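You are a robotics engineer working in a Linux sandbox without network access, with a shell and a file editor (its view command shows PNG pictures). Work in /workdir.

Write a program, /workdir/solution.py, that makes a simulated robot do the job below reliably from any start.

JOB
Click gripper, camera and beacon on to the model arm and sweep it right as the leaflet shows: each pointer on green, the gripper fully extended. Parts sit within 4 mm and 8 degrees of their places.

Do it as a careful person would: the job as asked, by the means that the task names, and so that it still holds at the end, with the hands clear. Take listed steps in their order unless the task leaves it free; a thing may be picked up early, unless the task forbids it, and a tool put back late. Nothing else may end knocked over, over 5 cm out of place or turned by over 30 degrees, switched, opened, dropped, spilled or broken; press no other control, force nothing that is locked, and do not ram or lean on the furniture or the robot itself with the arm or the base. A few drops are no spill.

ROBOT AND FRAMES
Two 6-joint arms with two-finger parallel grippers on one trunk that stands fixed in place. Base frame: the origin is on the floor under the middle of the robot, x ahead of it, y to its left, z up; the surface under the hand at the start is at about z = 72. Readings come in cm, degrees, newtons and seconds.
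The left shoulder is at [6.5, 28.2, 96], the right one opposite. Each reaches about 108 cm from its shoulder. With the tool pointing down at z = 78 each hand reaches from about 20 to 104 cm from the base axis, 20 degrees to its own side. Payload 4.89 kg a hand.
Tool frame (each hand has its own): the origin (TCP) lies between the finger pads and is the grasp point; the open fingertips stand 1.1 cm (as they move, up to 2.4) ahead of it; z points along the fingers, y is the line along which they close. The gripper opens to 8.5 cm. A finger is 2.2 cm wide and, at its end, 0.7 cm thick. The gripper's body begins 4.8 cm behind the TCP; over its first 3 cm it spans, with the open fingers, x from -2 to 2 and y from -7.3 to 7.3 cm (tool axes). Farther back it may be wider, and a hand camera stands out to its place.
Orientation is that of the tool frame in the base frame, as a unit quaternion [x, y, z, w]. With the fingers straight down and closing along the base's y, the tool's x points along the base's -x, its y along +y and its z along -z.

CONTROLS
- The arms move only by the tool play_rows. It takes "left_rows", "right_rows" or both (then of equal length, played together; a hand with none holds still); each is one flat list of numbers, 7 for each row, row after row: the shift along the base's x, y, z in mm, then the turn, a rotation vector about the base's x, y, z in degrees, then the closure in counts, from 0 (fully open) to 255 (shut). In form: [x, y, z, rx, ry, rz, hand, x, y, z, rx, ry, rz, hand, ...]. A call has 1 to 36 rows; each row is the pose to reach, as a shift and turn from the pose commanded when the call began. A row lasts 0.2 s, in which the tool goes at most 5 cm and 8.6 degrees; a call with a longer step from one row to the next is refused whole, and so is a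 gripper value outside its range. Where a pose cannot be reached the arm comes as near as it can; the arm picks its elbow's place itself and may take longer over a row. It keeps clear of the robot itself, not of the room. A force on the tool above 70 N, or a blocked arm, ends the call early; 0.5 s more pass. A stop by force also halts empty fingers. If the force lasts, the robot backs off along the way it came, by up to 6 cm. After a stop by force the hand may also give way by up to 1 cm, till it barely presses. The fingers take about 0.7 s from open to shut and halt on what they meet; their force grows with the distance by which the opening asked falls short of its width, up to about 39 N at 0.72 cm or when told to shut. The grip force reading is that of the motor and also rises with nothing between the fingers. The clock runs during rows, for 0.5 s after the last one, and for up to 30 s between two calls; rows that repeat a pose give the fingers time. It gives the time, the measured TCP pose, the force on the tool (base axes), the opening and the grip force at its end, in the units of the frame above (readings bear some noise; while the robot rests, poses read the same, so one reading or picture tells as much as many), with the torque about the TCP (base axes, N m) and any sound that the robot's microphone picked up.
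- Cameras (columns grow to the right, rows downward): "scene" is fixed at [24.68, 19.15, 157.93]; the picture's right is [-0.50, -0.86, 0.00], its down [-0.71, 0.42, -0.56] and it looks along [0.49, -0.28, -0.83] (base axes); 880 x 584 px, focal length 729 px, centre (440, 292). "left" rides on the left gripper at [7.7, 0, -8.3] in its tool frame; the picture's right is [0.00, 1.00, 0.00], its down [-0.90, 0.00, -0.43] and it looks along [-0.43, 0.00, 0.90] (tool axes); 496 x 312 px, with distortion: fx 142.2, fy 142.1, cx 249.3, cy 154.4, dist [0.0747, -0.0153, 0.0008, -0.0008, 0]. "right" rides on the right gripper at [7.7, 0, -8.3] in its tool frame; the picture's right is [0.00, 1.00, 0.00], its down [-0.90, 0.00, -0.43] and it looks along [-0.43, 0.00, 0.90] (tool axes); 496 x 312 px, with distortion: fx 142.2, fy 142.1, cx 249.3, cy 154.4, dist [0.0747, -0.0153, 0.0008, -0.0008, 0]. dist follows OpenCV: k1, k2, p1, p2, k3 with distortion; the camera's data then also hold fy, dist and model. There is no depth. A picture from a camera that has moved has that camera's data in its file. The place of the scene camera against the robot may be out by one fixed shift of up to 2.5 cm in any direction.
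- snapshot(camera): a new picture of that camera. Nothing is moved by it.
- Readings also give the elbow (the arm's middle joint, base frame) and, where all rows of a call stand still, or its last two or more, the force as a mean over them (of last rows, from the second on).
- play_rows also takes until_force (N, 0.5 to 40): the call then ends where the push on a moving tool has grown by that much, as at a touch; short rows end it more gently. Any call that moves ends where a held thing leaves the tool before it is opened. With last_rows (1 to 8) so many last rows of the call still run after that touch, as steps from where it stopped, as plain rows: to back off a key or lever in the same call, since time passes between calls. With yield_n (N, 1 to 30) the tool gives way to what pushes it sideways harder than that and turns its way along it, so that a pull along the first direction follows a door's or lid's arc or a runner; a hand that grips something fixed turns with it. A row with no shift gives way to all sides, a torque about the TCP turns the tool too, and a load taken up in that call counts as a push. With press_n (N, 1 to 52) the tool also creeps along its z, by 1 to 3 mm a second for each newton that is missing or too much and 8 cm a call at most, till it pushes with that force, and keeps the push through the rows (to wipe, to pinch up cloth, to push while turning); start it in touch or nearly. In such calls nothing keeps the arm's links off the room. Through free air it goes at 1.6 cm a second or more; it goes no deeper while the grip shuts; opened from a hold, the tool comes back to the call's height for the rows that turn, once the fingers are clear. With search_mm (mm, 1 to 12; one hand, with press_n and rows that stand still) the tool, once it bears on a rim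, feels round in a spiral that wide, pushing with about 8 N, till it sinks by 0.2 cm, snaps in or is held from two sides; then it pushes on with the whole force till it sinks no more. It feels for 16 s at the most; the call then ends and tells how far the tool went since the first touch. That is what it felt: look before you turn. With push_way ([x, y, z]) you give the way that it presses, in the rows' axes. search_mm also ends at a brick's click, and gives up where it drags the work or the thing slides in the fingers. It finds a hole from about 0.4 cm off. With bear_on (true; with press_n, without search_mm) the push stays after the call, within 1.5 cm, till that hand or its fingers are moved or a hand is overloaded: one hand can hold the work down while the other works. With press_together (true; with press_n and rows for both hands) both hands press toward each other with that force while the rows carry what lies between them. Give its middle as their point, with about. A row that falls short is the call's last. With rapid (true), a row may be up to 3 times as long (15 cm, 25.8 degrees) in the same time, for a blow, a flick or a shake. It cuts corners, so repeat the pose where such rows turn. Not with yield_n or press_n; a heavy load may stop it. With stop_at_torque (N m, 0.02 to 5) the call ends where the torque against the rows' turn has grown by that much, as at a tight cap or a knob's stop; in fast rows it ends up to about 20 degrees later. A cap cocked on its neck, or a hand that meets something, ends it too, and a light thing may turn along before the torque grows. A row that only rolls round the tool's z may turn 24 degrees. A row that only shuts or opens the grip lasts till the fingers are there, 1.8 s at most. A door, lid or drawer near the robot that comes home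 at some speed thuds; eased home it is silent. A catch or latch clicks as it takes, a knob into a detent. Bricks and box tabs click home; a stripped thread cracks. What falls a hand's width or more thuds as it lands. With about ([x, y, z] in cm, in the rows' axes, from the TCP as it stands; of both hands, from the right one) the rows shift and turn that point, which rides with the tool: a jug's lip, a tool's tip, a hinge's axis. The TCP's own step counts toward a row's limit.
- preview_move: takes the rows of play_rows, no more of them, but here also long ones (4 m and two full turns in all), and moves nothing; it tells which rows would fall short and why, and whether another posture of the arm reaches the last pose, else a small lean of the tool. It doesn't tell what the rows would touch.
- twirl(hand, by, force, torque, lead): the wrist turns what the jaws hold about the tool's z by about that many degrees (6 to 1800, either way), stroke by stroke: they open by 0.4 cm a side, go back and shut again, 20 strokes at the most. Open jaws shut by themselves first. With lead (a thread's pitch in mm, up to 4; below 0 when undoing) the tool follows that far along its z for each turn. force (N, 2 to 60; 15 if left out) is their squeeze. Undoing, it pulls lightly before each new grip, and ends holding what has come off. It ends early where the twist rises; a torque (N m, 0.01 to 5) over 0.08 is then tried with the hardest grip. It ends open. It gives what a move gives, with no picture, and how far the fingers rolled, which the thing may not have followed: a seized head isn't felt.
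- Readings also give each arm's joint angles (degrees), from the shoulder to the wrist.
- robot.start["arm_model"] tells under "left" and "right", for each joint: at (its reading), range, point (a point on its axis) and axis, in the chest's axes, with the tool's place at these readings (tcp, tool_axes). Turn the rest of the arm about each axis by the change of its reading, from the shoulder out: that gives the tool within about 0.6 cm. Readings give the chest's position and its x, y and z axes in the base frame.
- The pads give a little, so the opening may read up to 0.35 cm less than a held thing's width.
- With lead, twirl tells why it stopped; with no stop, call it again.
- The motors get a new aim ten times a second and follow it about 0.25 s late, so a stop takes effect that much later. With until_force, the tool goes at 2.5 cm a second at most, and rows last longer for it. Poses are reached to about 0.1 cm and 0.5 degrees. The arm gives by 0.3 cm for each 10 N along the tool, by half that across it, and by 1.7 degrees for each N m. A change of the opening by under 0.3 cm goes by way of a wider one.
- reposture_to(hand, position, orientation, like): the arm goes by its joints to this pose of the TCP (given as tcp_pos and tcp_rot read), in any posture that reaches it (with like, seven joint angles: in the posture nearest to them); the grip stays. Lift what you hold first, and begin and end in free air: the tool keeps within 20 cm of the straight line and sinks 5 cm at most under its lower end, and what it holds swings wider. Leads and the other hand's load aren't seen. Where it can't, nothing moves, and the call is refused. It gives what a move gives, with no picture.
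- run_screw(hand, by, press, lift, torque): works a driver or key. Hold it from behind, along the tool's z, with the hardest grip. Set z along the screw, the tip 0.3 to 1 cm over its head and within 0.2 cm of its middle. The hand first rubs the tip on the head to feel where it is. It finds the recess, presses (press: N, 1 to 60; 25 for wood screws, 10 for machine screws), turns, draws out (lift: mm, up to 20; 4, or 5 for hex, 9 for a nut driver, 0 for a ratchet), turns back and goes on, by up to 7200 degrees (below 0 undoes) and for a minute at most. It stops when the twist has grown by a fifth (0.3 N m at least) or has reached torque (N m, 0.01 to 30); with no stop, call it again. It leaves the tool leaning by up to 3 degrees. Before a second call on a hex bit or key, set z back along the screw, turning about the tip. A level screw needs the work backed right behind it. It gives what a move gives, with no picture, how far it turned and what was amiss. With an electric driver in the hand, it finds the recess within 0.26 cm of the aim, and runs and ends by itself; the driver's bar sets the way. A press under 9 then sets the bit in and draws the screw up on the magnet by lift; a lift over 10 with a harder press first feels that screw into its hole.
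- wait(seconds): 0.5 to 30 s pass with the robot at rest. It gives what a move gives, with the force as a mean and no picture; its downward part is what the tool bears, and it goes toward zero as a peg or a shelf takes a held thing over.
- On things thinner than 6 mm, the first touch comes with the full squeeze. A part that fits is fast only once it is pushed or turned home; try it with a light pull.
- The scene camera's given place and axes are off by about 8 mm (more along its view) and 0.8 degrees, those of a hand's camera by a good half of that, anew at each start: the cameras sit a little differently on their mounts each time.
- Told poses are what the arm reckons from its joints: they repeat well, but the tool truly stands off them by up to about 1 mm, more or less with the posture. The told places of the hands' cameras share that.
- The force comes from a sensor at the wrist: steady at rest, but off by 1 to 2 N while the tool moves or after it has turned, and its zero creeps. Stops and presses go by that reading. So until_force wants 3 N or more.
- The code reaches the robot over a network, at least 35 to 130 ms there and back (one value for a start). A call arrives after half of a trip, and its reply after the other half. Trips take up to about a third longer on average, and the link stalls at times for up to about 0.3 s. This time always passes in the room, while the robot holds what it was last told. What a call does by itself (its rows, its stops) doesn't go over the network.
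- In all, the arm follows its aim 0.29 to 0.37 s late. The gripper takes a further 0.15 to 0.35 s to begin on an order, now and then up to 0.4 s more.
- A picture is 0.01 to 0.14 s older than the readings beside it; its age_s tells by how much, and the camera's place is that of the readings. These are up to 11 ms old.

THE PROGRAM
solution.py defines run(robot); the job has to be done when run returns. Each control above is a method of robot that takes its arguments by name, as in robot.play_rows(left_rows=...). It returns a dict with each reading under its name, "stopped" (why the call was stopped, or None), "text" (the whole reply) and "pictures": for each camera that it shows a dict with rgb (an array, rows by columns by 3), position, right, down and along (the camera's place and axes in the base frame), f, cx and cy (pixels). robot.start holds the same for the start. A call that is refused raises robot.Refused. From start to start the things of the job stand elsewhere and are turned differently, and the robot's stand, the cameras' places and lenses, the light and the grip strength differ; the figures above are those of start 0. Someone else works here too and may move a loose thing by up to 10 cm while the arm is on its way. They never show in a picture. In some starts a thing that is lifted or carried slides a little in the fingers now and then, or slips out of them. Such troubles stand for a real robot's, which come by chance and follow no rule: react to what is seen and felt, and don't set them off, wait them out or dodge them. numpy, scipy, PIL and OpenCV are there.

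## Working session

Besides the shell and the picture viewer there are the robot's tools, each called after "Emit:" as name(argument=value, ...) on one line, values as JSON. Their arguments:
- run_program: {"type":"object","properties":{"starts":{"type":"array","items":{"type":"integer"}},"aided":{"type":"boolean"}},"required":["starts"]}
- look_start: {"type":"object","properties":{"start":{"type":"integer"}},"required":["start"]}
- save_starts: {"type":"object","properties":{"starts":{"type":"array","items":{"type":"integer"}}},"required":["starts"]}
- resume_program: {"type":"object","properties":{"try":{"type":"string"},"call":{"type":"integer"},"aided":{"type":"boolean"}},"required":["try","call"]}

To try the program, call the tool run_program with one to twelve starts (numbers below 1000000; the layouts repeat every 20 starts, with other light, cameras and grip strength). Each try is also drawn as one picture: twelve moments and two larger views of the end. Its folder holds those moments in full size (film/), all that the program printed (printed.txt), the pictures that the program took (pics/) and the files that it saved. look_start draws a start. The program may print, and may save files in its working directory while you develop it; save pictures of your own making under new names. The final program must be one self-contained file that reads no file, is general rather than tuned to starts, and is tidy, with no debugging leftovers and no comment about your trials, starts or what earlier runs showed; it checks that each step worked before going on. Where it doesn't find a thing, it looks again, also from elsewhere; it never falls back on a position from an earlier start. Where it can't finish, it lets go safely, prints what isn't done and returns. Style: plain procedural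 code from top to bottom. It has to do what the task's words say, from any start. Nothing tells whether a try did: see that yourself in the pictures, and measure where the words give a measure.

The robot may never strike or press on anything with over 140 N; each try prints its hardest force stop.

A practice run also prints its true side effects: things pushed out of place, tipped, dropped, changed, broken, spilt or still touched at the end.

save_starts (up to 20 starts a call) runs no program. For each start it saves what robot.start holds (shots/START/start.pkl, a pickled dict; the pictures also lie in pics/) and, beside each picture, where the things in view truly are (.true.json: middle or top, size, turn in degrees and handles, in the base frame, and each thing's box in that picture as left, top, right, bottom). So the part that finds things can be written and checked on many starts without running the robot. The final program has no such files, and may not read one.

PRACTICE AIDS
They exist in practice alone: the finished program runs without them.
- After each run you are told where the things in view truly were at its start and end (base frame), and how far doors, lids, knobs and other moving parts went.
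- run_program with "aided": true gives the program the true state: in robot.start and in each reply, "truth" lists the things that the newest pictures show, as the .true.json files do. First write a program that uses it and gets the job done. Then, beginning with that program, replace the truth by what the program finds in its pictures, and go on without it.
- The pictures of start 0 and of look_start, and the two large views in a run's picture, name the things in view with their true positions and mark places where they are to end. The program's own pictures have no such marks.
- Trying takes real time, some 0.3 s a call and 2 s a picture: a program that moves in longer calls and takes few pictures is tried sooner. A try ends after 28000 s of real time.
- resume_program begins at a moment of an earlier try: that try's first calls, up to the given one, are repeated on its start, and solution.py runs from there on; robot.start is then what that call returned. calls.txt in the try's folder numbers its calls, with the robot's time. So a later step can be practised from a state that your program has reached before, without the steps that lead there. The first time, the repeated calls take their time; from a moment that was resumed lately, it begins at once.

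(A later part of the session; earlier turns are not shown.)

```bash
cd /workdir; cat w/src/00_head.py w/src/10_frames.py w/src/20_things.py
```

```text
"""Clicks three parts on to a model arm and sets its joints as its leaflet shows.

Everything is found with the hand cameras: colours give a rough place, and outlines fitted to the
edges in close pictures give the exact one. Lengths are in cm, angles in degrees, frames 4 x 4.
"""
from functools import lru_cache
from itertools import combinations, product
from types import SimpleNamespace

import cv2
import numpy as np
from numpy.linalg import inv, norm
from scipy.spatial import ConvexHull
from scipy.spatial.transform import Rotation


class Stuck(Exception):
    """A step cannot be carried out."""


# ---------------------------------------------------------------- frames and solids

X, Y, Z = np.eye(3)


def frame(shift=(0, 0, 0), turn=(0, 0, 0)):
    """A 4 x 4 frame from a shift and a rotation vector."""
    out = np.eye(4)
    out[:3, :3] = cv2.Rodrigues(np.radians(np.array(turn, float)))[0]
    out[:3, 3] = shift
    return out


def spin(axis, angle):
    return frame(turn=np.asarray(axis) * angle)


def carry(pose, points):
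    return np.asarray(points) @ pose[:3, :3].T + pose[:3, 3]


def unit(vector):
    return vector / np.maximum(norm(vector, axis=-1, keepdims=True), 1e-9)


def dot(a, b):
    return (a * b).sum(-1)


def difference(start, end):
    """The shift and the rotation vector that lead from one frame to another."""
    turn = Rotation.from_matrix(end[:3, :3] @ start[:3, :3].T)
    return end[:3, 3] - start[:3, 3], turn.as_rotvec(degrees=True)


def straight(start, end, step=1.0):
    """Frames along the line between two frames, about a step apart."""
    shift, turn = difference(start, end)
    count = int(max(norm(shift) / step, norm(turn) / (3 * step))) + 1
    return [frame(start[:3, 3] + shift * k / count, turn * k / count) @ frame(-start[:3, 3]) @ start
            for k in range(1, count + 1)]


def solid(colour, points):
    """A convex body, kept both as its corners and as its bounding planes."""
    points = np.array(points, float)
    planes = np.unique(ConvexHull(points).equations.round(6), axis=0)
    centre = points.mean(0)
    return SimpleNamespace(colour=colour, points=points, planes=planes, centre=centre,
                           radius=norm(points - centre, axis=1).max())


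def span(extent):
    return extent if isinstance(extent, tuple) else (-extent / 2, extent / 2)


def block(colour, x, y, z, bevel=0.0):
    """A box; each extent is a (from, to) pair or a width about zero."""
    corners = np.array(list(product(span(x), span(y), span(z))), float)
    inward = bevel * np.sign(corners.mean(0) - corners)
    return solid(colour, np.unique(np.vstack([corners + inward * (1 - axis) for axis in np.eye(3)]), axis=0))


def ring(width, level, centre=(0, 0)):
    angle = np.arange(24) * np.pi / 12
    return np.c_[centre[0] + width * 0.503 * np.cos(angle),
                 centre[1] + width * 0.503 * np.sin(angle), np.full(24, level)]


def post(colour, width, z, centre=(0, 0)):
    """A cylinder along z."""
    return solid(colour, np.vstack([ring(width, level, centre) for level in span(z)]))


def disc(colour, width, x, centre=(0, 0)):
    """A cylinder along x."""
    return solid(colour, post(colour, width, x, centre).points[:, [2, 0, 1]])


def rod(colour, width, y):
    """A cylinder along y."""
    return solid(colour, post(colour, width, y).points[:, [1, 2, 0]])


def dome(colour, width, z):
    """A cylinder along z with a round top."""
    rings = [ring(width * np.cos(a), z[1] - width / 2 * (1 - np.sin(a))) for a in np.radians([0, 20, 40, 60, 80])]
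    return solid(colour, np.vstack(rings + [ring(width, z[0])]))


def placed(pieces):
    """The solids of (frame, solids) pairs, each moved to its frame."""
    out = []
    for pose, solids in pieces:
        back = inv(pose)
        out += [SimpleNamespace(colour=s.colour, points=carry(pose, s.points), planes=s.planes @ back,
                                centre=carry(pose, s.centre), radius=s.radius) for s in solids]
    return out


def first_hit(solids, rays):
    """For each ray from the origin the index of the first solid that it meets, or -1, and how squarely it does."""
    rays = unit(rays)
    depth, index, square = np.full(len(rays), np.inf), np.full(len(rays), -1), np.ones(len(rays))
    for k, body in enumerate(solids):
        near = np.flatnonzero(body.centre @ body.centre - (rays @ body.centre) ** 2 < body.radius ** 2)
        if len(near):
            slope = rays[near] @ body.planes[:, :3].T + 1e-12
            reach = -body.planes[:, 3] / slope
            face = np.arange(len(near)), np.where(slope < 0, reach, -np.inf).argmax(1)
            enter = reach[face]
            hit = (enter > 0) & (enter < np.where(slope > 0, reach, np.inf).min(1)) & (enter < depth[near])
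            depth[near[hit]], index[near[hit]], square[near[hit]] = enter[hit], k, -slope[face][hit]
    return index, square


# ---------------------------------------------------------------- the model arm, its parts and the robot's hand

def dial(width):
    return [disc("grey", width - 0.05, 1.56), disc("blue", width, (0.78, 1.69)), disc("blue", width, (-1.69, -0.78)),
            disc("white", width - 0.21, (-1.72, -1.69)), disc("red", 0.78, (-1.93, -1.69))]


def mirrored(body):
    return [body, solid(body.colour, body.points * [-1, -1, 1])]


UPPER_TUBE, FOREARM_TUBE = rod("grey", 2.3, (0, 9.5)), rod("grey", 2.13, (0, 8.5))
BARREL, COLLAR = post("grey", 2.1, (0, 3.77)), post("green", 2.38, (3.8, 4.82))
# The solids of base, turret, upper arm, forearm, wrist and slide, each in its link's frame.
LINKS = [
    [block("grey", (-8, 7), (-29.5, 7.5), (0, 1.2)), block("white", 10, (-28, -15.85), (1.2, 17.85)),
     disc("black", 5.75, (-5.2, -4), (-21.55, 9.43)), post("grey", 6.8, (1.2, 1.8)), post("blue", 4.69, (1.8, 6)),
     post("black", 2.33, (1.2, 2.2), (-4.8, 4.5)),
     *[post("black", 0.9, (1.2, 1.38), screw) for screw in product((-7.11, 6.12), (6.59, -28.64))]],
    [post("grey", 4.98, (6, 7.35)), *mirrored(block("blue", (0.77, 1.6), 2.2, (7.35, 10.5)))],
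    [*dial(4.27), UPPER_TUBE],
    [*dial(3.88), FOREARM_TUBE],
    [*dial(3.51), BARREL, block("black", 2.1, (1.95, 4.04), (1.71, 2.59)), block("black", 2.1, (0.8, 1.95), (1.71, 1.98))],
    [COLLAR, post("grey", 1.2, (0.7, 3.8)), block("grey", 0.9, 0.9, (4.8, 5.6))],
]
# Coloured spots by which the model is first found: colour, link, place.
LANDMARKS = [("blue", 0, (0, 0, 4)), ("black", 0, (-4.8, 4.5, 2)), ("black", 0, (-5.2, -21.55, 9.43)),
             ("blue", 2, (0, 0, 0)), ("blue", 3, (0, 0, 0)), ("blue", 4, (0, 0, 0)), ("green", 5, (0, 0, 4.4))]
# Joint k carries link k + 1.
JOINTS = ["turret", "shoulder", "elbow", "wrist", "slide"]
# The joints as the model comes packed, where they uncover the table under its arm, and with the pointers on green.
PACKED = np.array([-45.0, 0.0, 0.0, 90.0, 0.0])
ASIDE = np.array([-14.0, 83.0, 0.0, 90.0, 0.0])
GOAL = np.array([0.0, 105.0, 45.0, 45.0, 3.0])
TOLERANCE = np.array([3.2, 3.2, 3.2, 3.2, 0.2])
# How far a joint is led in one row, and how far past its goal, since hand and arm give a little.
PACE = np.array([2.0, 2.0, 2.0, 2.0, 0.15])
OVERRUN = np.array([0.3, 0.7, 2.5, 4.5, 0.65])
LEAFLET_ORDER = ["turret", "elbow", "wrist", "shoulder", "slide"]

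# A part's frame lies in its foot. It is pinched between two heights (band) of faces so wide (face), with the pads
# set off sideways by one of its shifts and no lower than its floor; widths gives its width for each roll of the
# hand. It goes on to its seat by depth, and fits there again after each turn by symmetry.
PARTS = {
    "gripper": SimpleNamespace(
        solids=[block("black", 2.15, 2.15, (0, 1)), block("black", 2.15, 2.96, (1, 2.22), 0.14),
                *mirrored(block("white", 1, (0.9, 1.33), (2.12, 4.4), 0.07)),
                *mirrored(block("black", 0.82, (0.79, 0.9), (3.3, 4.3)))],
        colour="black", middle=1.4, band=(1.0, 2.22), floor=0.4, widths={0: 2.96, 90: 2.15, 180: 2.96, 270: 2.15},
        face=1.9, shifts=(0,), symmetry=180, link=5, seat=frame((0, 0, 4.8)), depth=0.8),
    "camera": SimpleNamespace(
        solids=[block("black", 1, 1, (0, 0.62)), block("yellow", 2.17, 1.95, (0.62, 2.8), 0.14),
                post("black", 1.46, (2.8, 3.78))],
        colour="yellow", middle=1.8, band=(0.62, 2.8), floor=0.4, widths={0: 1.95, 90: 2.17, 180: 1.95, 270: 2.17},
        face=1.9, shifts=(0, -0.25, 0.25, -0.45, 0.45, -0.7, 0.7), symmetry=180, link=4, seat=frame((0, 3, 2)), depth=0.6),
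    "beacon": SimpleNamespace(
        solids=[post("black", 1.25, (0, 1)), post("black", 2.33, (1, 1.6)), dome("orange", 2.13, (1.6, 3.85))],
        colour="orange", middle=2.6, band=(1.62, 2.8), floor=1.62, widths=dict.fromkeys(range(0, 360, 30), 2.13),
        face=0.3, shifts=(0,), symmetry=30, link=0, seat=frame((-4.8, 4.5, 1.2)), depth=1.0),
}
# The leaflet leans back from its lower edge, which lies along y.
LEAFLET_WIDTH, LEAFLET_TOP = 42.0, np.array([13.5, 0.0, 26.5])
# The hand's widest opening, how much wider than a thing it opens, and from how far it closes in on it.
FULLY_OPEN, SPARE, STANDOFF = 8.5, 1.6, 5.0
# Fingers that stay this high over a part's foot clear its seat and the block in which it may stand.
HIGH_FLOOR = 1.35


def link_frames(base, joints):
    turret = base @ spin(Z, joints[0])
    upper = turret @ frame((0, 0, 10.5), X * joints[1])
    fore = upper @ frame((0, 9.5, 0), X * joints[2])
    wrist = fore @ frame((0, 8.5, 0), X * (joints[3] - 90))
    return np.array([base, turret, upper, fore, wrist, wrist @ frame(Z * joints[4])])


def corners_of(name):
    return np.vstack([s.points for s in PARTS[name].solids])


def fingertip(opening):
    """How far the fingertips stand ahead of the TCP."""
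    return 1.1 + 0.93 * (np.sqrt(5.715 ** 2 - (opening / 2 - 0.5) ** 2) - 4.31)


@lru_cache(maxsize=None)
def hand_solids(opening):
    """Pads, fingers, palm and boxes of the hand in the tool frame."""
    tip, side = fingertip(opening), opening / 2
    linkage = [(side + 0.2, tip - 3.8), (side + 3.2, tip - 4.3), (7.3, -7.5), (6.5, -9.5), (0.7, -8)]
    return [*mirrored(block("black", 2.2, (side, side + 0.7), (tip - 3.75, tip))),
            *mirrored(block("hand", 1.5, (side + 0.7, side + 1.6), (tip - 3.9, tip - 0.6))),
            *mirrored(solid("hand", [(x, y, z) for x in (-1.95, 1.95) for y, z in linkage])),
            block("hand", 4, 7.4, (-8, -4.8)), block("hand", (-5.2, -3), 4, (-12.3, -8))]


@lru_cache(maxsize=None)
def hand_balls(opening):
    """The hand as rows of x, y, z and radius, with a margin on all but the fingers."""
    balls = [(0, 0, z, 4.8) for z in (-11, -15, -19)] + [(x, 0, -9.8, 3.4) for x in (4.5, 8.2)]
    for body, margin in zip(hand_solids(opening), (0, 0, 0, 0, 0.05, 0.05, 0.4, 0.6)):
        points = np.vstack([np.linspace(a, b, int(norm(b - a) / 0.6) + 2) for a, b in combinations(body.points, 2)])
        points = points[np.argsort(-norm(points - body.centre, axis=1))]
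        points = points[np.unique((points / (0.6 + 6 * min(margin, 0.15))).round(), axis=0, return_index=True)[1]]
        balls += [(*point, margin) for point in points]
    return np.array(balls)
```

```bash
cd /workdir; cat w/src/90_steps.py
```

```text
# ---------------------------------------------------------------- clicking parts on

def open_fingers(cell, hand):
    work_fingers(cell, hand, min(max(hand.opening, 2) + SPARE, FULLY_OPEN))


def draw_back(cell, hand):
    hand.held = None
    move(cell, hand, hand.aim @ frame(-Z * STANDOFF), 0.8)


def let_go(cell, hand):
    open_fingers(cell, hand)
    draw_back(cell, hand)


def holding(cell, hand):
    """Whether the part is still between the fingers; if it is not, it is taken to lie somewhere below."""
    if hand.held and hand.opening < 0.6:
        cell.loose[hand.held] = frame((hand.tool @ hand.hold)[:3, 3] * [1, 1, 0] + Z * cell.table)
        cell.matches.pop(hand.held, None)
        hand.held = None
    return hand.held is not None


def still_there(cell, name):
    """Checks and refines a loose part's frame in one more picture. After a failure it is taken to be hidden, not gone."""
    pose, match = fit_part(cell, name, cell.loose[name], [snapshot(cell, cell.hand)], (0.1, 0.1, 0.05, 0.5, 0.5, 2), (3, 2, 1.5))
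    if match > ROUGH_MATCH:
        cell.loose[name] = pose
    return match > ROUGH_MATCH or cell.failures > 0


def pick_up(cell, name, plan):
    """Takes a part and lifts it. False if it was not where it had been, or was not caught as planned."""
    hand, part = plan.hand, PARTS[name]
    work_fingers(cell, hand, plan.width + SPARE)
    if not (travel(cell, hand, cell.loose[name] @ plan.grasp @ frame(-Z * STANDOFF)) and still_there(cell, name)):
        return False
    standoff = hand.aim
    if move(cell, hand, cell.loose[name] @ plan.grasp, 0.5, until_force=6) and still_there(cell, name):
        work_fingers(cell, hand, 0)
        if part.symmetry > 90 and abs(hand.opening - part.widths[0] - part.widths[90] + plan.width - 0.03) < 0.1:
            cell.loose[name] = cell.loose[name] @ spin(Z, 90)
        elif -0.2 < hand.opening - plan.width < 0.3:
            off = (inv(hand.tool) @ cell.loose.pop(name) - inv(plan.grasp)) @ np.r_[Z * part.middle, 1]
            hand.held, hand.hold = name, frame(off[:3] * [1, 0, 1]) @ inv(plan.grasp)
            move(cell, hand, frame(Z * 3.5) @ hand.aim, 0.5)
            return holding(cell, hand)
        work_fingers(cell, hand, plan.width + SPARE)
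    move(cell, hand, standoff, 0.8)
    return False


def bring_over(cell, hand, place, height):
    """Carries the held part to a height over a place and measures its hold there. Returns the view, or None."""
    for _ in range(3):
        if holding(cell, hand) and travel(cell, hand, place @ frame(Z * height) @ inv(hand.hold)) and holding(cell, hand):
            view = snapshot(cell, hand)
            fit_hold(cell, hand, view)
            return view
    holding(cell, hand)
    return None


def within_reach(cell, hand, pose):
    """Whether the hand can put the part down at a frame as it now holds it, and open there."""
    tool, solids = pose @ inv(hand.hold), obstacles(cell)
    return (np.isfinite(strain(hand.arm, raised(tool, way_out(pose)))).all()
            and clearance(hand.arm, backed(tool), hand_balls(round(hand.opening + SPARE, 1)), solids).min() > 0.1)


def set_down(cell, hand, pose):
    """Stands the held part on the table. False if it is still held."""
    name = hand.held
    if within_reach(cell, hand, pose) and travel(cell, hand, frame(Z * 3.5) @ pose @ inv(hand.hold)) and holding(cell, hand):
        fit_hold(cell, hand, snapshot(cell, hand))
        move(cell, hand, frame(-Z * 0.1) @ pose @ inv(hand.hold), 0.3, until_force=5)
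        if holding(cell, hand):
            cell.loose[name] = hand.tool @ hand.hold
            let_go(cell, hand)
    return not holding(cell, hand)


def put_away(cell, hand):
    """Stands whatever the hand holds on a free spot of the table."""
    if holding(cell, hand):
        for spot, yaw in product(free_spots(cell, hand.held), range(0, 360, 30)):
            if set_down(cell, hand, frame(spot, Z * yaw)):
                return
        raise Stuck(f"there is no room to put the {hand.held} down")


def shift_part(cell, name):
    """Takes a part that rests awkwardly and lays it where it is easily seen and reached. False if no hand gets at it."""
    plan = plan_shifting(cell, name)
    if not plan:
        return False
    hand = plan.hand
    use(cell, hand)
    work_fingers(cell, hand, plan.width + SPARE)
    if travel(cell, hand, plan.grasp @ frame(-Z * STANDOFF)):
        if not move(cell, hand, plan.grasp, 0.5, until_force=6):
            move(cell, hand, hand.aim @ frame(-Z * 0.5))
        work_fingers(cell, hand, 0)
        if hand.opening > 0.6:
            hand.held, hand.hold = name, inv(hand.tool) @ cell.loose.pop(name)
            move(cell, hand, frame(Z * 3.5) @ hand.aim, 0.5)
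            set_down(cell, hand, plan.target)
        else:
            let_go(cell, hand)
    cell.matches.pop(name, None)
    return True


def fetch_from_under(cell, name):
    """Swings or lifts the model's arm to get at a part under it, and takes the arm back again."""
    if not plan_shifting(supposing(cell, base=frame(-Z * 60) @ cell.base), name):
        raise Stuck(f"the {name} is out of reach")
    before = cell.joints
    for joint in ("turret", "shoulder"):
        set_joint(cell, joint, ASIDE)
        locate(cell, name)
        fetched = shift_part(cell, name)
        put_away(cell, cell.hand)
        set_joint(cell, joint, before)
        if fetched:
            return
    raise Stuck(f"no hand can get at the {name}")


def push_home(cell, hand, home, way):
    """Pushes the part along its seat's axis, never far ahead of where it has got, and gives way to the seat's rim.

    Returns how far short of its seat it came to a halt."""
    at_rest, stalls, free = hand.force, 0, True
    short = dot(hand.tool[:3, 3] - home[:3, 3], way)
    while free and stalls < 4 and short > -0.5 and holding(cell, hand):
        free = move(cell, hand, frame(way * (short - 0.35 - 0.07 * stalls)) @ home, 0.12)
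        if cell.latched[hand.held]:
            return 0.0
        before, short = short, dot(hand.tool[:3, 3] - home[:3, 3], way)
        stalls = stalls + 1 if before - short < 0.06 else 0
        aside = np.cross(way, np.cross(hand.force - at_rest, way))
        home = frame(unit(aside) * np.clip(0.04 * (norm(aside) - 1.2), 0, 0.1)) @ home
    return short if holding(cell, hand) else np.inf


def leave_latched(cell, hand, way):
    """Lets go of a part that has sunk into its seat. If it is not latched then, it is gripped and pushed anew."""
    name = hand.held
    for tries_left in (2, 1, 0):
        grip = frame(way * 0.1) @ hand.tool
        open_fingers(cell, hand)
        if cell.latched[name] or not (hand.held and tries_left):
            break
        move(cell, hand, grip, 0.2)
        work_fingers(cell, hand, 0)
        push_home(cell, hand, frame(-way * 0.2) @ grip, way)
    draw_back(cell, hand)


def insert(cell, hand, plan):
    """Lines the held part up with its seat by sight, pushes it on and lets go. False if it does not go on."""
    name, depth = hand.held, PARTS[hand.held].depth
    cell.latched[name] = False

    def place():
        return seat_of(cell, name) @ plan.turn

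    view = bring_over(cell, hand, place(), depth + 2.5)
    if view and not fit_model(cell, [view], 0.1, (4, 3, 2, 1.5), ROUGH_MATCH):
        look_at_model(cell)
        view = bring_over(cell, hand, place(), depth + 2.5)
    if not view or not within_reach(cell, hand, place()):
        return False
    for nudge in ((0, 0), (0, 0), (0.18, 0), (-0.18, 0), (0, 0.18), (0, -0.18)):
        if abs(hand.opening - plan.width) > 0.35:
            break
        move(cell, hand, place() @ frame(Z * (depth + 0.55)) @ inv(hand.hold), 0.4)
        if not holding(cell, hand):
            break
        view = snapshot(cell, hand)
        fit_hold(cell, hand, view)
        if not fit_model(cell, [view], 0.06, (3, 2, 1.5), ROUGH_MATCH):
            break
        home, way = place() @ frame((*nudge, 0)) @ inv(hand.hold), place()[:3, 2]
        move(cell, hand, frame(way * (depth + 0.2)) @ home, 0.2)
        if push_home(cell, hand, home, way) < 0.25:
            leave_latched(cell, hand, way)
            return True
        move(cell, hand, frame(way * (depth + 0.8)) @ home, 0.3)
    move(cell, hand, frame(place()[:3, 2] * 2) @ hand.aim, 0.5)
    return False


def check_seat(cell, name, views):
    """Measures a part on its seat. It is booked as seated if it has latched and sits true, or else as loose."""
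    cell.seated = [other for other in cell.seated if other != name]
    seat = seat_of(cell, name)
    pose, match = fit_part(cell, name, seat, views, (0.2, 0.2, 0.3, 4, 4, 4), (4, 3, 2, 1.5))
    shift, turn = difference(seat, pose)
    if cell.latched[name] and match > ROUGH_MATCH and norm(shift) < 0.3 and norm(turn) < 7:
        cell.seated.append(name)
    else:
        cell.loose[name] = pose if match > MATCH else frame(seat[:3, 3] * [1, 1, 0] + Z * cell.table)
        cell.matches[name] = match


def fold_up(cell):
    """Brings the model's arm back on to its stops, where it does not give way to a push."""
    for joint in ("shoulder", "wrist", "elbow"):
        set_joint(cell, joint, PACKED)


def is_on(cell, name):
    return name in cell.seated and cell.latched[name]


def click_on(cell, name):
    """Takes a part to its seat; one that cannot go there as it rests is first stood or laid elsewhere."""
    cell.seated, missed = [other for other in cell.seated if other != name], 0
    for attempt in range(16):
        if PARTS[name].link:
            fold_up(cell)
        cell.failures = missed + attempt // 4
        locate(cell, name)
        exact = cell.matches[name] > (MATCH if attempt < 4 else FAIR_MATCH) and missed < 3
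        direct = exact and plan_seating(cell, name, cell.loose[name])
        plan = direct or exact and plan_standing(cell, name)
        if not plan:
            if not shift_part(cell, name):
                fetch_from_under(cell, name)
            missed = 0
        else:
            use(cell, plan.hand)
            if not pick_up(cell, name, plan):
                missed += 1
            elif not direct:
                set_down(cell, plan.hand, plan.target @ plan.turn)
            elif insert(cell, plan.hand, plan):
                cell.seated.append(name)
                views = look(cell, carry(seat_of(cell, name), Z * 1.5), 16, 3, [snapshot(cell, plan.hand)])
                check_seat(cell, name, look_at_model(cell, views))
                if is_on(cell, name):
                    return
            else:
                missed += holding(cell, plan.hand)
        put_away(cell, cell.hand)
    raise Stuck(f"the {name} does not click on")


def part_order(cell):
    """The parts as listed, unless the gripper would bar the way to the camera's seat."""
    if plan_seating(supposing(cell, seated=["gripper"]), "camera", seat_of(cell, "camera")):
        return list(PARTS)
    return ["camera", "gripper", "beacon"]


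# ---------------------------------------------------------------- setting joints

def joint_is_set(cell, joint, goal=GOAL):
    return (abs(cell.joints - goal) < TOLERANCE)[JOINTS.index(joint)]


def lead(cell, plan, end):
    """Pinches the link and leads it to a setting of the joints, as long as it follows easily."""
    hand, at_rest = plan.hand, plan.hand.force
    work_fingers(cell, hand, 0)
    settings = np.linspace(cell.joints, end, int(np.max(abs(end - cell.joints) / PACE)) + 2)[1:]
    for stretch in np.array_split(settings, len(settings) // 10 + 1):
        if abs(hand.opening - plan.width) > 0.4 or norm(hand.force - at_rest) > 30:
            return
        if not follow(cell, hand, [link_frames(cell.base, joints)[plan.link] @ plan.grasp for joints in stretch]):
            return
        cell.joints = stretch[-1]


def stroke(cell, joint, plan):
    """Takes a link along its joint's path; a turret that has strayed from its mark is drawn back on the way."""
    hand = plan.hand

    def grasp():
        return link_frames(cell.base, cell.joints)[plan.link] @ plan.grasp

    work_fingers(cell, hand, plan.width + SPARE)
    if not (travel(cell, hand, grasp() @ frame(-Z * STANDOFF))
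            and fit_model(cell, [snapshot(cell, hand)], 0.08, (3, 2, 1.5), ROUGH_MATCH)):
        return
    standoff, end = hand.aim, cell.joints.copy()
    if abs(end[0] - GOAL[0]) < 10:
        end[0] = GOAL[0]
    end[JOINTS.index(joint)] = plan.end
    if move(cell, hand, grasp(), 0.5, until_force=6):
        lead(cell, plan, end)
        let_go(cell, hand)
    else:
        move(cell, hand, standoff, 0.8)


def set_joint(cell, joint, goal=GOAL):
    """Moves a joint until it is seen at its goal. The slide is drawn against its stop even if it looks extended."""
    for attempt in range(6):
        if joint_is_set(cell, joint, goal) and (attempt or joint != "slide"):
            return
        cell.failures = max(attempt - 1, 0)
        plan = plan_stroke(cell, joint, goal[JOINTS.index(joint)])
        use(cell, plan.hand)
        stroke(cell, joint, plan)
        look_at_model(cell, count=3)
    if not joint_is_set(cell, joint, goal):
        raise Stuck(f"the {joint} does not come to its mark")


# ---------------------------------------------------------------- the job

def inspect(cell):
    """Measures every joint and every seated part anew."""
    for name in list(cell.seated):
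        views = look(cell, carry(seat_of(cell, name), Z * 1.5), 17, 2)
        check_seat(cell, name, look_at_model(cell, views))
    look_at_model(cell, count=4)


def undone(cell):
    return ([f"the {name} is not clicked on" for name in PARTS if not is_on(cell, name)]
            + [f"the {joint} is not set" for joint in LEAFLET_ORDER if not joint_is_set(cell, joint)])


def work(cell):
    """Clicks the parts on and sets the joints. A part that comes off on the way is put back before the next joint."""
    take_stock(cell)
    order = part_order(cell)
    for joint in LEAFLET_ORDER:
        for name in order:
            if not is_on(cell, name):
                click_on(cell, name)
        set_joint(cell, joint)
    inspect(cell)


def clear_hands(cell):
    for hand in cell.hands.values():
        put_away(cell, hand)
        park(cell, hand)


def run(robot):
    cell = begin(robot)
    for _ in range(3):
        for stage in (work, clear_hands):
            try:
                stage(cell)
            except (Stuck, robot.Refused) as trouble:
                print("Stopped:", trouble)
        if not undone(cell):
            print("Done.")
            return
    print("Not done:", "; ".join(undone(cell)))
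```

```bash
cd /workdir; cat w/src/30_pictures.py w/src/40_arms.py w/src/50_moves.py
```

```text
# ---------------------------------------------------------------- pictures

# Colours as they look beside the table's white.
COLOURS = {"table": (1.0, 1.0, 1.0), "white": (0.9, 0.9, 0.88), "grey": (0.78, 0.77, 0.75),
           "black": (0.17, 0.17, 0.17), "blue": (0.26, 0.34, 0.45), "green": (0.16, 0.62, 0.24),
           "red": (0.72, 0.17, 0.17), "yellow": (0.75, 0.58, 0.14), "orange": (0.95, 0.44, 0.13)}
# From RGB to a damped brightness and two colour differences.
OPPONENT = np.array([[0.2, 0.3, 0.1], [0.7, -0.7, 0.0], [0.35, 0.35, -0.7]])
# The range of hue and the least saturation by which a colour is told.
HUES = {"orange": (8, 33, 0.6), "yellow": (35, 62, 0.55), "green": (95, 165, 0.4), "blue": (190, 240, 0.22)}
# Shares of an outline that match, from a thing that is barely made out to one that is found for certain.
ROUGH_MATCH, FAIR_MATCH, MATCH, GOOD_MATCH = 0.25, 0.39, 0.46, 0.64
# A map of the ground within the robot's reach.
CELL = 0.4
MAP = np.stack(np.meshgrid(np.arange(30, 112, CELL), np.arange(-62, 62, CELL), 0.0, indexing="ij"), -1)[:, :, 0]


def camera_frame(picture):
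    out = np.eye(4)
    out[:3, :3] = Rotation.from_matrix(np.array([picture[k] for k in ("right", "down", "along")]).T).as_matrix()
    out[:3, 3] = picture["position"]
    return out


def balanced(rgb):
    """The picture divided by the colour of the white table."""
    image = rgb.astype(np.float32)
    pixels = image[:image.shape[0] * 2 // 3:4, ::4].reshape(-1, 3)
    light = pixels.mean(1)
    pale = pixels[light > np.percentile(light, 50)]
    tint = np.ptp(pale, axis=1) / pale.mean(1)
    return image / np.median(pale[tint <= np.percentile(tint, 50)], axis=0)


def pixels_of(view, points):
    """Where points given in the camera's frame lie in its picture."""
    k1, k2, p1, p2, k3 = view.lens["dist"]
    depth = np.maximum(points[..., 2], 1e-3)
    x, y = points[..., 0] / depth, points[..., 1] / depth
    r = x * x + y * y
    grow = np.where(r < 4, 1 + r * (k1 + r * (k2 + r * k3)), 2)
    u = x * grow + 2 * p1 * x * y + p2 * (r + 2 * x * x)
    v = y * grow + 2 * p2 * x * y + p1 * (r + 2 * y * y)
    return np.stack([view.lens["cx"] + view.lens["f"] * u, view.lens["cy"] + view.lens["fy"] * v], -1)


def read(image, pixels):
    """The image's values at a 2-D array of pixels; NaN outside it."""
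    place = np.clip(pixels - 0.5, -9, 9999).astype(np.float32)
    return cv2.remap(image, place, None, cv2.INTER_LINEAR, borderValue=(np.nan,) * 4)


def outline(body, step):
    """Even samples of a solid's outline: the corners they lie between, and how far along."""
    flat = body.points[:, :2] / body.points[:, 2:]
    first = cv2.convexHull(flat.astype(np.float32), returnPoints=False)[:, 0]
    second = np.roll(first, -1)
    ends = np.r_[0, np.cumsum(norm(flat[second] - flat[first], axis=1))]
    count = int(np.clip(ends[-1] / step, 6, 90))
    along = np.interp((np.arange(count) + 0.5) * ends[-1] / count, ends, np.arange(len(ends)))
    side = along.astype(int)
    return first[side], second[side], along - side


def find_edges(view, solids, wanted, reach):
    """Looks across the visible outlines of the first so many solids for the edges in the picture."""
    pixel = 1 / view.lens["f"]
    found = [(k, *outline(s, 2 * pixel)) for k, s in enumerate(solids[:wanted]) if s.points[:, 2].min() > 2]
    if not found:
        return None
    owner = np.concatenate([np.full(len(a), k) for k, a, _, _ in found])
    first = np.vstack([solids[k].points[a] for k, a, _, _ in found])
    second = np.vstack([solids[k].points[b] for k, _, b, _ in found])
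    share = np.concatenate([t for _, _, _, t in found])[:, None]
    points = (first / first[:, 2:] * (1 - share) + second / second[:, 2:] * share)
    points /= (1 - share) / first[:, 2:] + share / second[:, 2:]
    rays = points / points[:, 2:]
    outward = unit(np.cross(second / second[:, 2:] - first / first[:, 2:], Z))
    hits, square = first_hit(solids, np.vstack([rays + outward * pixel * d for d in (-1.5, -0.4, 0.4, 1.5)]))
    hits, square = hits.reshape(4, -1), square.reshape(4, -1)
    shade = np.array([COLOURS.get(s.colour, (np.nan,) * 3) for s in solids] + [COLOURS["table"]]) @ OPPONENT.T
    step = shade[hits[2]] - shade[hits[1]]
    keep = (hits[1] == owner) & (norm(step, axis=1) > 0.24) & (square[0] > 0.3) & (square[1] > 0.15)
    keep &= (norm(shade[hits[0]] - shade[hits[1]], axis=1) < 0.15) & (norm(shade[hits[3]] - shade[hits[2]], axis=1) < 0.15)
    if not keep.any():
        return None
    points, rays, outward, step, owner = points[keep], rays[keep], outward[keep], step[keep], owner[keep]
    full_light = shade[hits[1:3, keep], 0].mean(0)
    pixels = pixels_of(view, rays)
    tangent = unit(pixels_of(view, rays + np.cross(Z, outward) * pixel) - pixels)
    normal = tangent[:, ::-1] * [1, -1]
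    offsets = np.arange(-reach - 1.5, reach + 1.6, 0.5)
    across = pixels[:, None] + normal[:, None] * offsets[:, None]
    tones = sum(read(view.tones, across + tangent[:, None] * d) for d in (-0.7, 0.7)) / 2
    profile = np.einsum("ijk,ik->ij", tones, step / (step ** 2).sum(1)[:, None])
    rise = (profile[:, 4:] + profile[:, 3:-1] - profile[:, 1:-3] - profile[:, :-4]) / 2
    seen = np.isfinite(rise).all(1)
    rise, offsets = np.nan_to_num(rise), offsets[2:-2]
    best = np.argmax(rise[:, 1:-1] * np.exp(-0.5 * (offsets[1:-1] / (1.2 * reach)) ** 2), 1) + 1
    before, peak, after = (rise[np.arange(len(best)), best + d] for d in (-1, 0, 1))
    offset = offsets[best] + np.clip(0.25 * (after - before) / np.maximum(2 * peak - before - after, 1e-4), -0.5, 0.5)
    light = np.clip(tones[np.arange(len(best)), best + 2, 0] / full_light, 0.3, 1)
    weight = np.clip((peak / light - 0.07) / 0.14, 0, 1) * (np.maximum(before, after) < peak * 1.05)
    return SimpleNamespace(points=points[seen], owner=owner[seen], normal=normal[seen], weight=weight[seen],
                           offset=offset[seen], pixels=(pixels + normal * offset[:, None])[seen])


# ---------------------------------------------------------------- the robot's reach and clearance

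def measure_arm(start, side):
    """The link lengths of one of the robot's arms."""
    model = start["arm_model"][side]
    foot, shoulder, _, elbow, knuckle, bent, flange = np.array(model["point"])
    across, link = np.array(model["axis"][1]), np.array(model["axis"][5])
    wrist = bent + link * dot(flange - bent, link)
    return SimpleNamespace(foot=foot + start["chest position"], upper=norm(np.cross(elbow - shoulder, across)),
                           fore=norm(np.cross(knuckle - elbow, across)), offset=dot(bent - foot, across),
                           link=norm(wrist - bent), hand=norm(model["tcp"] - wrist))


def posture(arm, tools):
    """The arm's heading, rise, bend, pitch, swing and roll (radians) for tool frames; out of reach it has no bend."""
    along = tools[..., :3, 2]
    wrist = tools[..., :3, 3] - arm.hand * along - arm.foot
    aside = np.clip(arm.offset / norm(wrist[..., :2], axis=-1), -1, 1)
    heading = np.arctan2(wrist[..., 1], wrist[..., 0]) - np.arcsin(aside)
    ahead = np.cos(heading)[..., None] * X + np.sin(heading)[..., None] * Y
    side = np.cross(Z, ahead)
    link = unit(np.cross(along, side))
    knuckle = wrist - arm.link * link - arm.offset * side
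    stretch = (dot(knuckle, knuckle) - arm.upper ** 2 - arm.fore ** 2) / (2 * arm.upper * arm.fore)
    bend = np.arccos(np.clip(stretch, -1, 1))
    rise = (np.arctan2(knuckle[..., 2], dot(knuckle, ahead))
            + np.arctan2(arm.fore * np.sin(bend), arm.upper + arm.fore * np.cos(bend)))
    return np.stack([heading, rise, bend, np.arctan2(link[..., 2], dot(link, ahead)),
                     np.arcsin(np.clip(dot(along, side), -1, 1)),
                     np.arctan2(dot(tools[..., :3, 1], link), -dot(tools[..., :3, 0], link))], -1)


def skeleton(arm, angles):
    """The tool frames of postures, and points along the forearm and wrist."""
    heading, rise, bend, pitch, swing, roll = np.moveaxis(angles, -1, 0)[..., None]
    ahead = np.cos(heading) * X + np.sin(heading) * Y
    side = np.cross(Z, ahead)
    elbow = arm.foot + arm.upper * (np.cos(rise) * ahead + np.sin(rise) * Z)
    knuckle = elbow + arm.fore * (np.cos(rise - bend) * ahead + np.sin(rise - bend) * Z)
    link = np.cos(pitch) * ahead + np.sin(pitch) * Z
    bent = knuckle + arm.offset * side
    wrist = bent + arm.link * link
    along = np.cos(swing) * np.cross(side, link) + np.sin(swing) * side
    closing = np.sin(roll) * link + np.cos(roll) * np.cross(link, along)
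    tools = np.broadcast_to(np.eye(4), angles.shape[:-1] + (4, 4)).copy()
    tools[..., :3, :] = np.stack([np.cross(closing, along), closing, along, wrist + arm.hand * along], -1)
    bones = [np.linspace(elbow, knuckle, 7), np.linspace(knuckle, bent, 3), np.linspace(bent, wrist + 2 * link, 3)]
    return tools, np.moveaxis(np.concatenate(bones), 0, -2)


def strain(arm, tools):
    """How awkward tool frames are for the arm; infinite where it cannot hold them."""
    _, _, bend, pitch, swing, roll = np.moveaxis(np.degrees(posture(arm, tools)), -1, 0)
    loads = np.maximum([(34 - bend) / 19, (bend - 135) / 20, (abs(swing) - 35) / 30, (abs(roll) - 135) / 33,
                        (pitch - 45) / 40, (-pitch - 20) / 35], 0)
    return np.where((loads <= 1).all(0), (loads ** 2).sum(0), np.inf)


def least_gap(points, radii, solids):
    """The least distance, up to 4 cm, from each set of balls to the solids."""
    flat, radii = points.reshape(-1, 3), np.broadcast_to(radii, points.shape[:-1]).ravel()
    gaps, squares, limit = np.full(len(flat), 4.0), dot(flat, flat), radii + 4
    low, high = flat.min(0), flat.max(0)
    for body in solids:
        if norm(body.centre - np.clip(body.centre, low, high)) < body.radius + limit.max():
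            near = np.flatnonzero(squares - 2 * flat @ body.centre + body.centre @ body.centre < (body.radius + limit) ** 2)
            outside = (body.planes[:, :3] @ flat[near].T + body.planes[:, 3:]).max(0)
            gaps[near] = np.minimum(gaps[near], outside - radii[near])
    return gaps.reshape(points.shape[:-1]).min(-1)


def clearance(arm, tools, balls, solids):
    """The least distance from the solids to the arm and the balls that ride on the tool, for each tool frame."""
    tools = np.asarray(tools)
    points = balls[:, :3] @ tools[..., :3, :3].swapaxes(-1, -2) + tools[..., None, :3, 3]
    bones = skeleton(arm, posture(arm, tools))[1]
    return np.minimum(least_gap(points, balls[:, 3], solids), least_gap(bones, 6.8, solids))


def model_solids(cell, without=()):
    """The solids of each link with the parts that sit on it."""
    links = [list(solids) for solids in LINKS]
    for name in cell.seated:
        links[PARTS[name].link] += placed([(PARTS[name].seat, PARTS[name].solids)])
    return [[s for s in solids if not any(s is other for other in without)] for solids in links]


def seat_of(cell, name):
    return link_frames(cell.base, cell.joints)[PARTS[name].link] @ PARTS[name].seat


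def loose_solids(cell, but=None):
    return placed([(pose, PARTS[name].solids) for name, pose in cell.loose.items() if name != but])


def standing_model(cell, without=()):
    return [] if cell.base is None else placed(zip(link_frames(cell.base, cell.joints), model_solids(cell, without)))


def room(cell):
    """The table, the leaflet, and the space far to either side of the model, of which nothing is known."""
    out = [block("table", (15, 150), 240, (cell.table - 20, cell.table))] + cell.leaflet
    if cell.base is not None:
        out += placed([(frame(cell.base[:3, 3]), [block("table", (-30, 80), y, (0, 120)) for y in ((76, 150), (-150, -76))])])
    return out


def obstacles(cell, but=None):
    """Everything that stands in the way, but for one loose part."""
    return room(cell) + loose_solids(cell, but) + standing_model(cell)


# ---------------------------------------------------------------- moving

def take_readings(cell, reply):
    cell.reply = reply
    for side, hand in cell.hands.items():
        hand.tool = frame(reply[side + "_tcp_pos"], Rotation.from_quat(reply[side + "_tcp_rot"]).as_rotvec(degrees=True))
        hand.opening, hand.force = reply[side + "_opening"], np.array(reply[side + "_ft_force"])


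def listen(cell, hand):
    """A snap tells that a part has latched, a pop that it has come off: the held one, or else the nearest."""
    for sound in str(cell.reply.get("heard")).split(", "):
        if sound in ("snap", "pop") and cell.base is not None:
            name = hand.held or min(PARTS, key=lambda name: norm((seat_of(cell, name) - hand.tool)[:3, 3]))
            cell.latched[name] = sound == "snap"


def follow(cell, hand, tools, **options):
    """Plays tool frames as rows and rests on the last one. False if the move was stopped."""
    tools = list(tools) + [tools[-1]]
    for first in range(0, len(tools), 26):
        stretch = tools[first:first + 26]
        rows = [float(value) for shift, turn in (difference(hand.aim, tool) for tool in stretch)
                for value in (*shift * 10, *turn, hand.closure)]
        take_readings(cell, cell.robot.play_rows(**{hand.side + "_rows": rows}, **options))
        listen(cell, hand)
        if cell.reply["stopped"]:
            hand.aim = hand.tool
            return False
        hand.aim = stretch[-1]
    return True


def move(cell, hand, goal, step=1.0, **options):
    return follow(cell, hand, straight(hand.aim, goal, step), **options)


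def set_opening(hand, opening):
    """The fingers go to this opening with the next move."""
    hand.closure = int(np.clip((8.53 - opening) / 0.0336, 0, 255))


def work_fingers(cell, hand, opening):
    set_opening(hand, opening)
    follow(cell, hand, [hand.aim] * 3)


def arrived(hand):
    """Whether the tool stands where it was sent; if it does not, its aim is taken from where it stands."""
    shift, turn = difference(hand.tool, hand.aim)
    if norm(shift) < 0.25 and norm(turn) < 1.2:
        return True
    hand.aim = hand.tool
    return False


def swept(arm, start, end):
    """Tool frames one row apart along the arm's joint motion between two frames, eased at both ends."""
    fine = np.linspace(posture(arm, start), posture(arm, end), 60)
    steps = np.diff(skeleton(arm, fine)[0], axis=0)
    rows = np.maximum(norm(steps[:, :3, 3], axis=1) / 2.6, norm(steps[:, :3, :3], axis=(1, 2)) / 0.13)
    gone = np.r_[0, np.cumsum(rows + 1e-9)]
    speed = np.arange(int(gone[-1]) + 3)
    speed = np.minimum(np.minimum(speed + 1, speed[::-1] + 1), 3)
    marks = np.cumsum(speed) / speed.sum() * gone[-1]
    return skeleton(arm, np.array([np.interp(marks, gone, column) for column in fine.T]).T)[0]


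def load_balls(hand):
    """The hand's balls at its wider opening, with the part that it holds."""
    balls = hand_balls(round(max(hand.opening, 8.53 - 0.0336 * hand.closure), 1))
    if hand.held:
        points = carry(hand.hold, corners_of(hand.held))
        balls = np.vstack([balls, np.c_[points, np.full(len(points), 0.1)]])
    return balls


def detour(cell, arm, ends, is_clear):
    """Stops on a clear way between two tool frames, or None.

    From both ends ways grow by steps back along the fingers, upward and aside, until two of them can be joined."""
    ways = [[[end]] for end in ends]
    for turn in range(500):
        own, others = ways[turn % 2], ways[1 - turn % 2]
        stem = max((own[k] for k in cell.random.integers(len(own), size=2)), key=lambda stops: norm(stops[-1] - stops[0]))
        back, up, ahead, aside = cell.random.normal(0, cell.random.uniform(1, min(4 + turn / 5, 10)), 4)
        step = np.array([ahead, aside, 0]) * min(turn / 30, 1) + Z * abs(up)
        tip = frame(step) @ stem[-1] @ frame(-Z * max(back, 0), cell.random.normal(0, turn / 50, 3))
        if np.isfinite(strain(arm, tip)) and is_clear(stem[-1], tip):
            own.append(stem + [tip])
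            for other in sorted(others, key=lambda stops: norm(stops[-1] - tip) - stops[-1][2, 3])[:2]:
                if is_clear(tip, other[-1]):
                    return (stem + [tip] + other[::-1])[::1 - 2 * (turn % 2)]
    return None


def tightened(arm, stops, is_clear):
    """The stops of a way, each left out or drawn toward the line between its neighbours where that keeps it clear."""
    for share in (1, 0.5, 0.5, 0.25, 1):
        for k in range(len(stops) - 2, 0, -1):
            before, here, after = posture(arm, np.array(stops[k - 1:k + 2]))
            legs = [stops[k - 1], stops[k + 1]]
            if share < 1:
                part = norm(here - before) / (norm(here - before) + norm(after - here))
                legs.insert(1, skeleton(arm, here + share * (before + part * (after - before) - here))[0])
            if all(is_clear(*leg) for leg in zip(legs, legs[1:])):
                stops = stops[:k - 1] + legs + stops[k + 2:]
    return stops


def route(cell, hand, goal, margin):
    """The rows of a way to the goal that keeps clear of everything, or None."""
    solids, balls = obstacles(cell) + hand.neighbour, load_balls(hand)
    ends = np.array([hand.aim, goal])
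    tight = clearance(hand.arm, ends, balls, solids)
    if tight[1] < margin or posture(hand.arm, goal)[2] == 0:
        return None

    def is_clear(first, second):
        tools = swept(hand.arm, first, second)
        away = norm(tools[:, None, :3, 3] - ends[:, :3, 3], axis=-1)
        needed = np.minimum((np.minimum(0.6 * tight, tight - 0.25) + 0.15 * away).min(1), 2.2)
        return (clearance(hand.arm, tools, balls, solids) > needed).all()

    stops = list(ends) if is_clear(*ends) else detour(cell, hand.arm, ends, is_clear)
    if stops is None:
        return None
    stops = tightened(hand.arm, stops, is_clear)
    return [tool for leg in zip(stops, stops[1:]) for tool in swept(hand.arm, *leg)]


def travel(cell, hand, goal, margin=0.1):
    """Goes through free air to a goal with at least this much room. False if there is no way, or the move was stopped."""
    tools = route(cell, hand, goal, margin)
    if tools is None or not follow(cell, hand, tools):
        return False
    return arrived(hand) or (norm(goal - hand.aim) < 2 and move(cell, hand, goal) and arrived(hand))


def park(cell, hand):
    if norm(hand.aim - hand.home) > 1 and not any(travel(cell, hand, hand.home) for _ in range(2)):
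        raise Stuck(f"the {hand.side} hand finds no way back")
```

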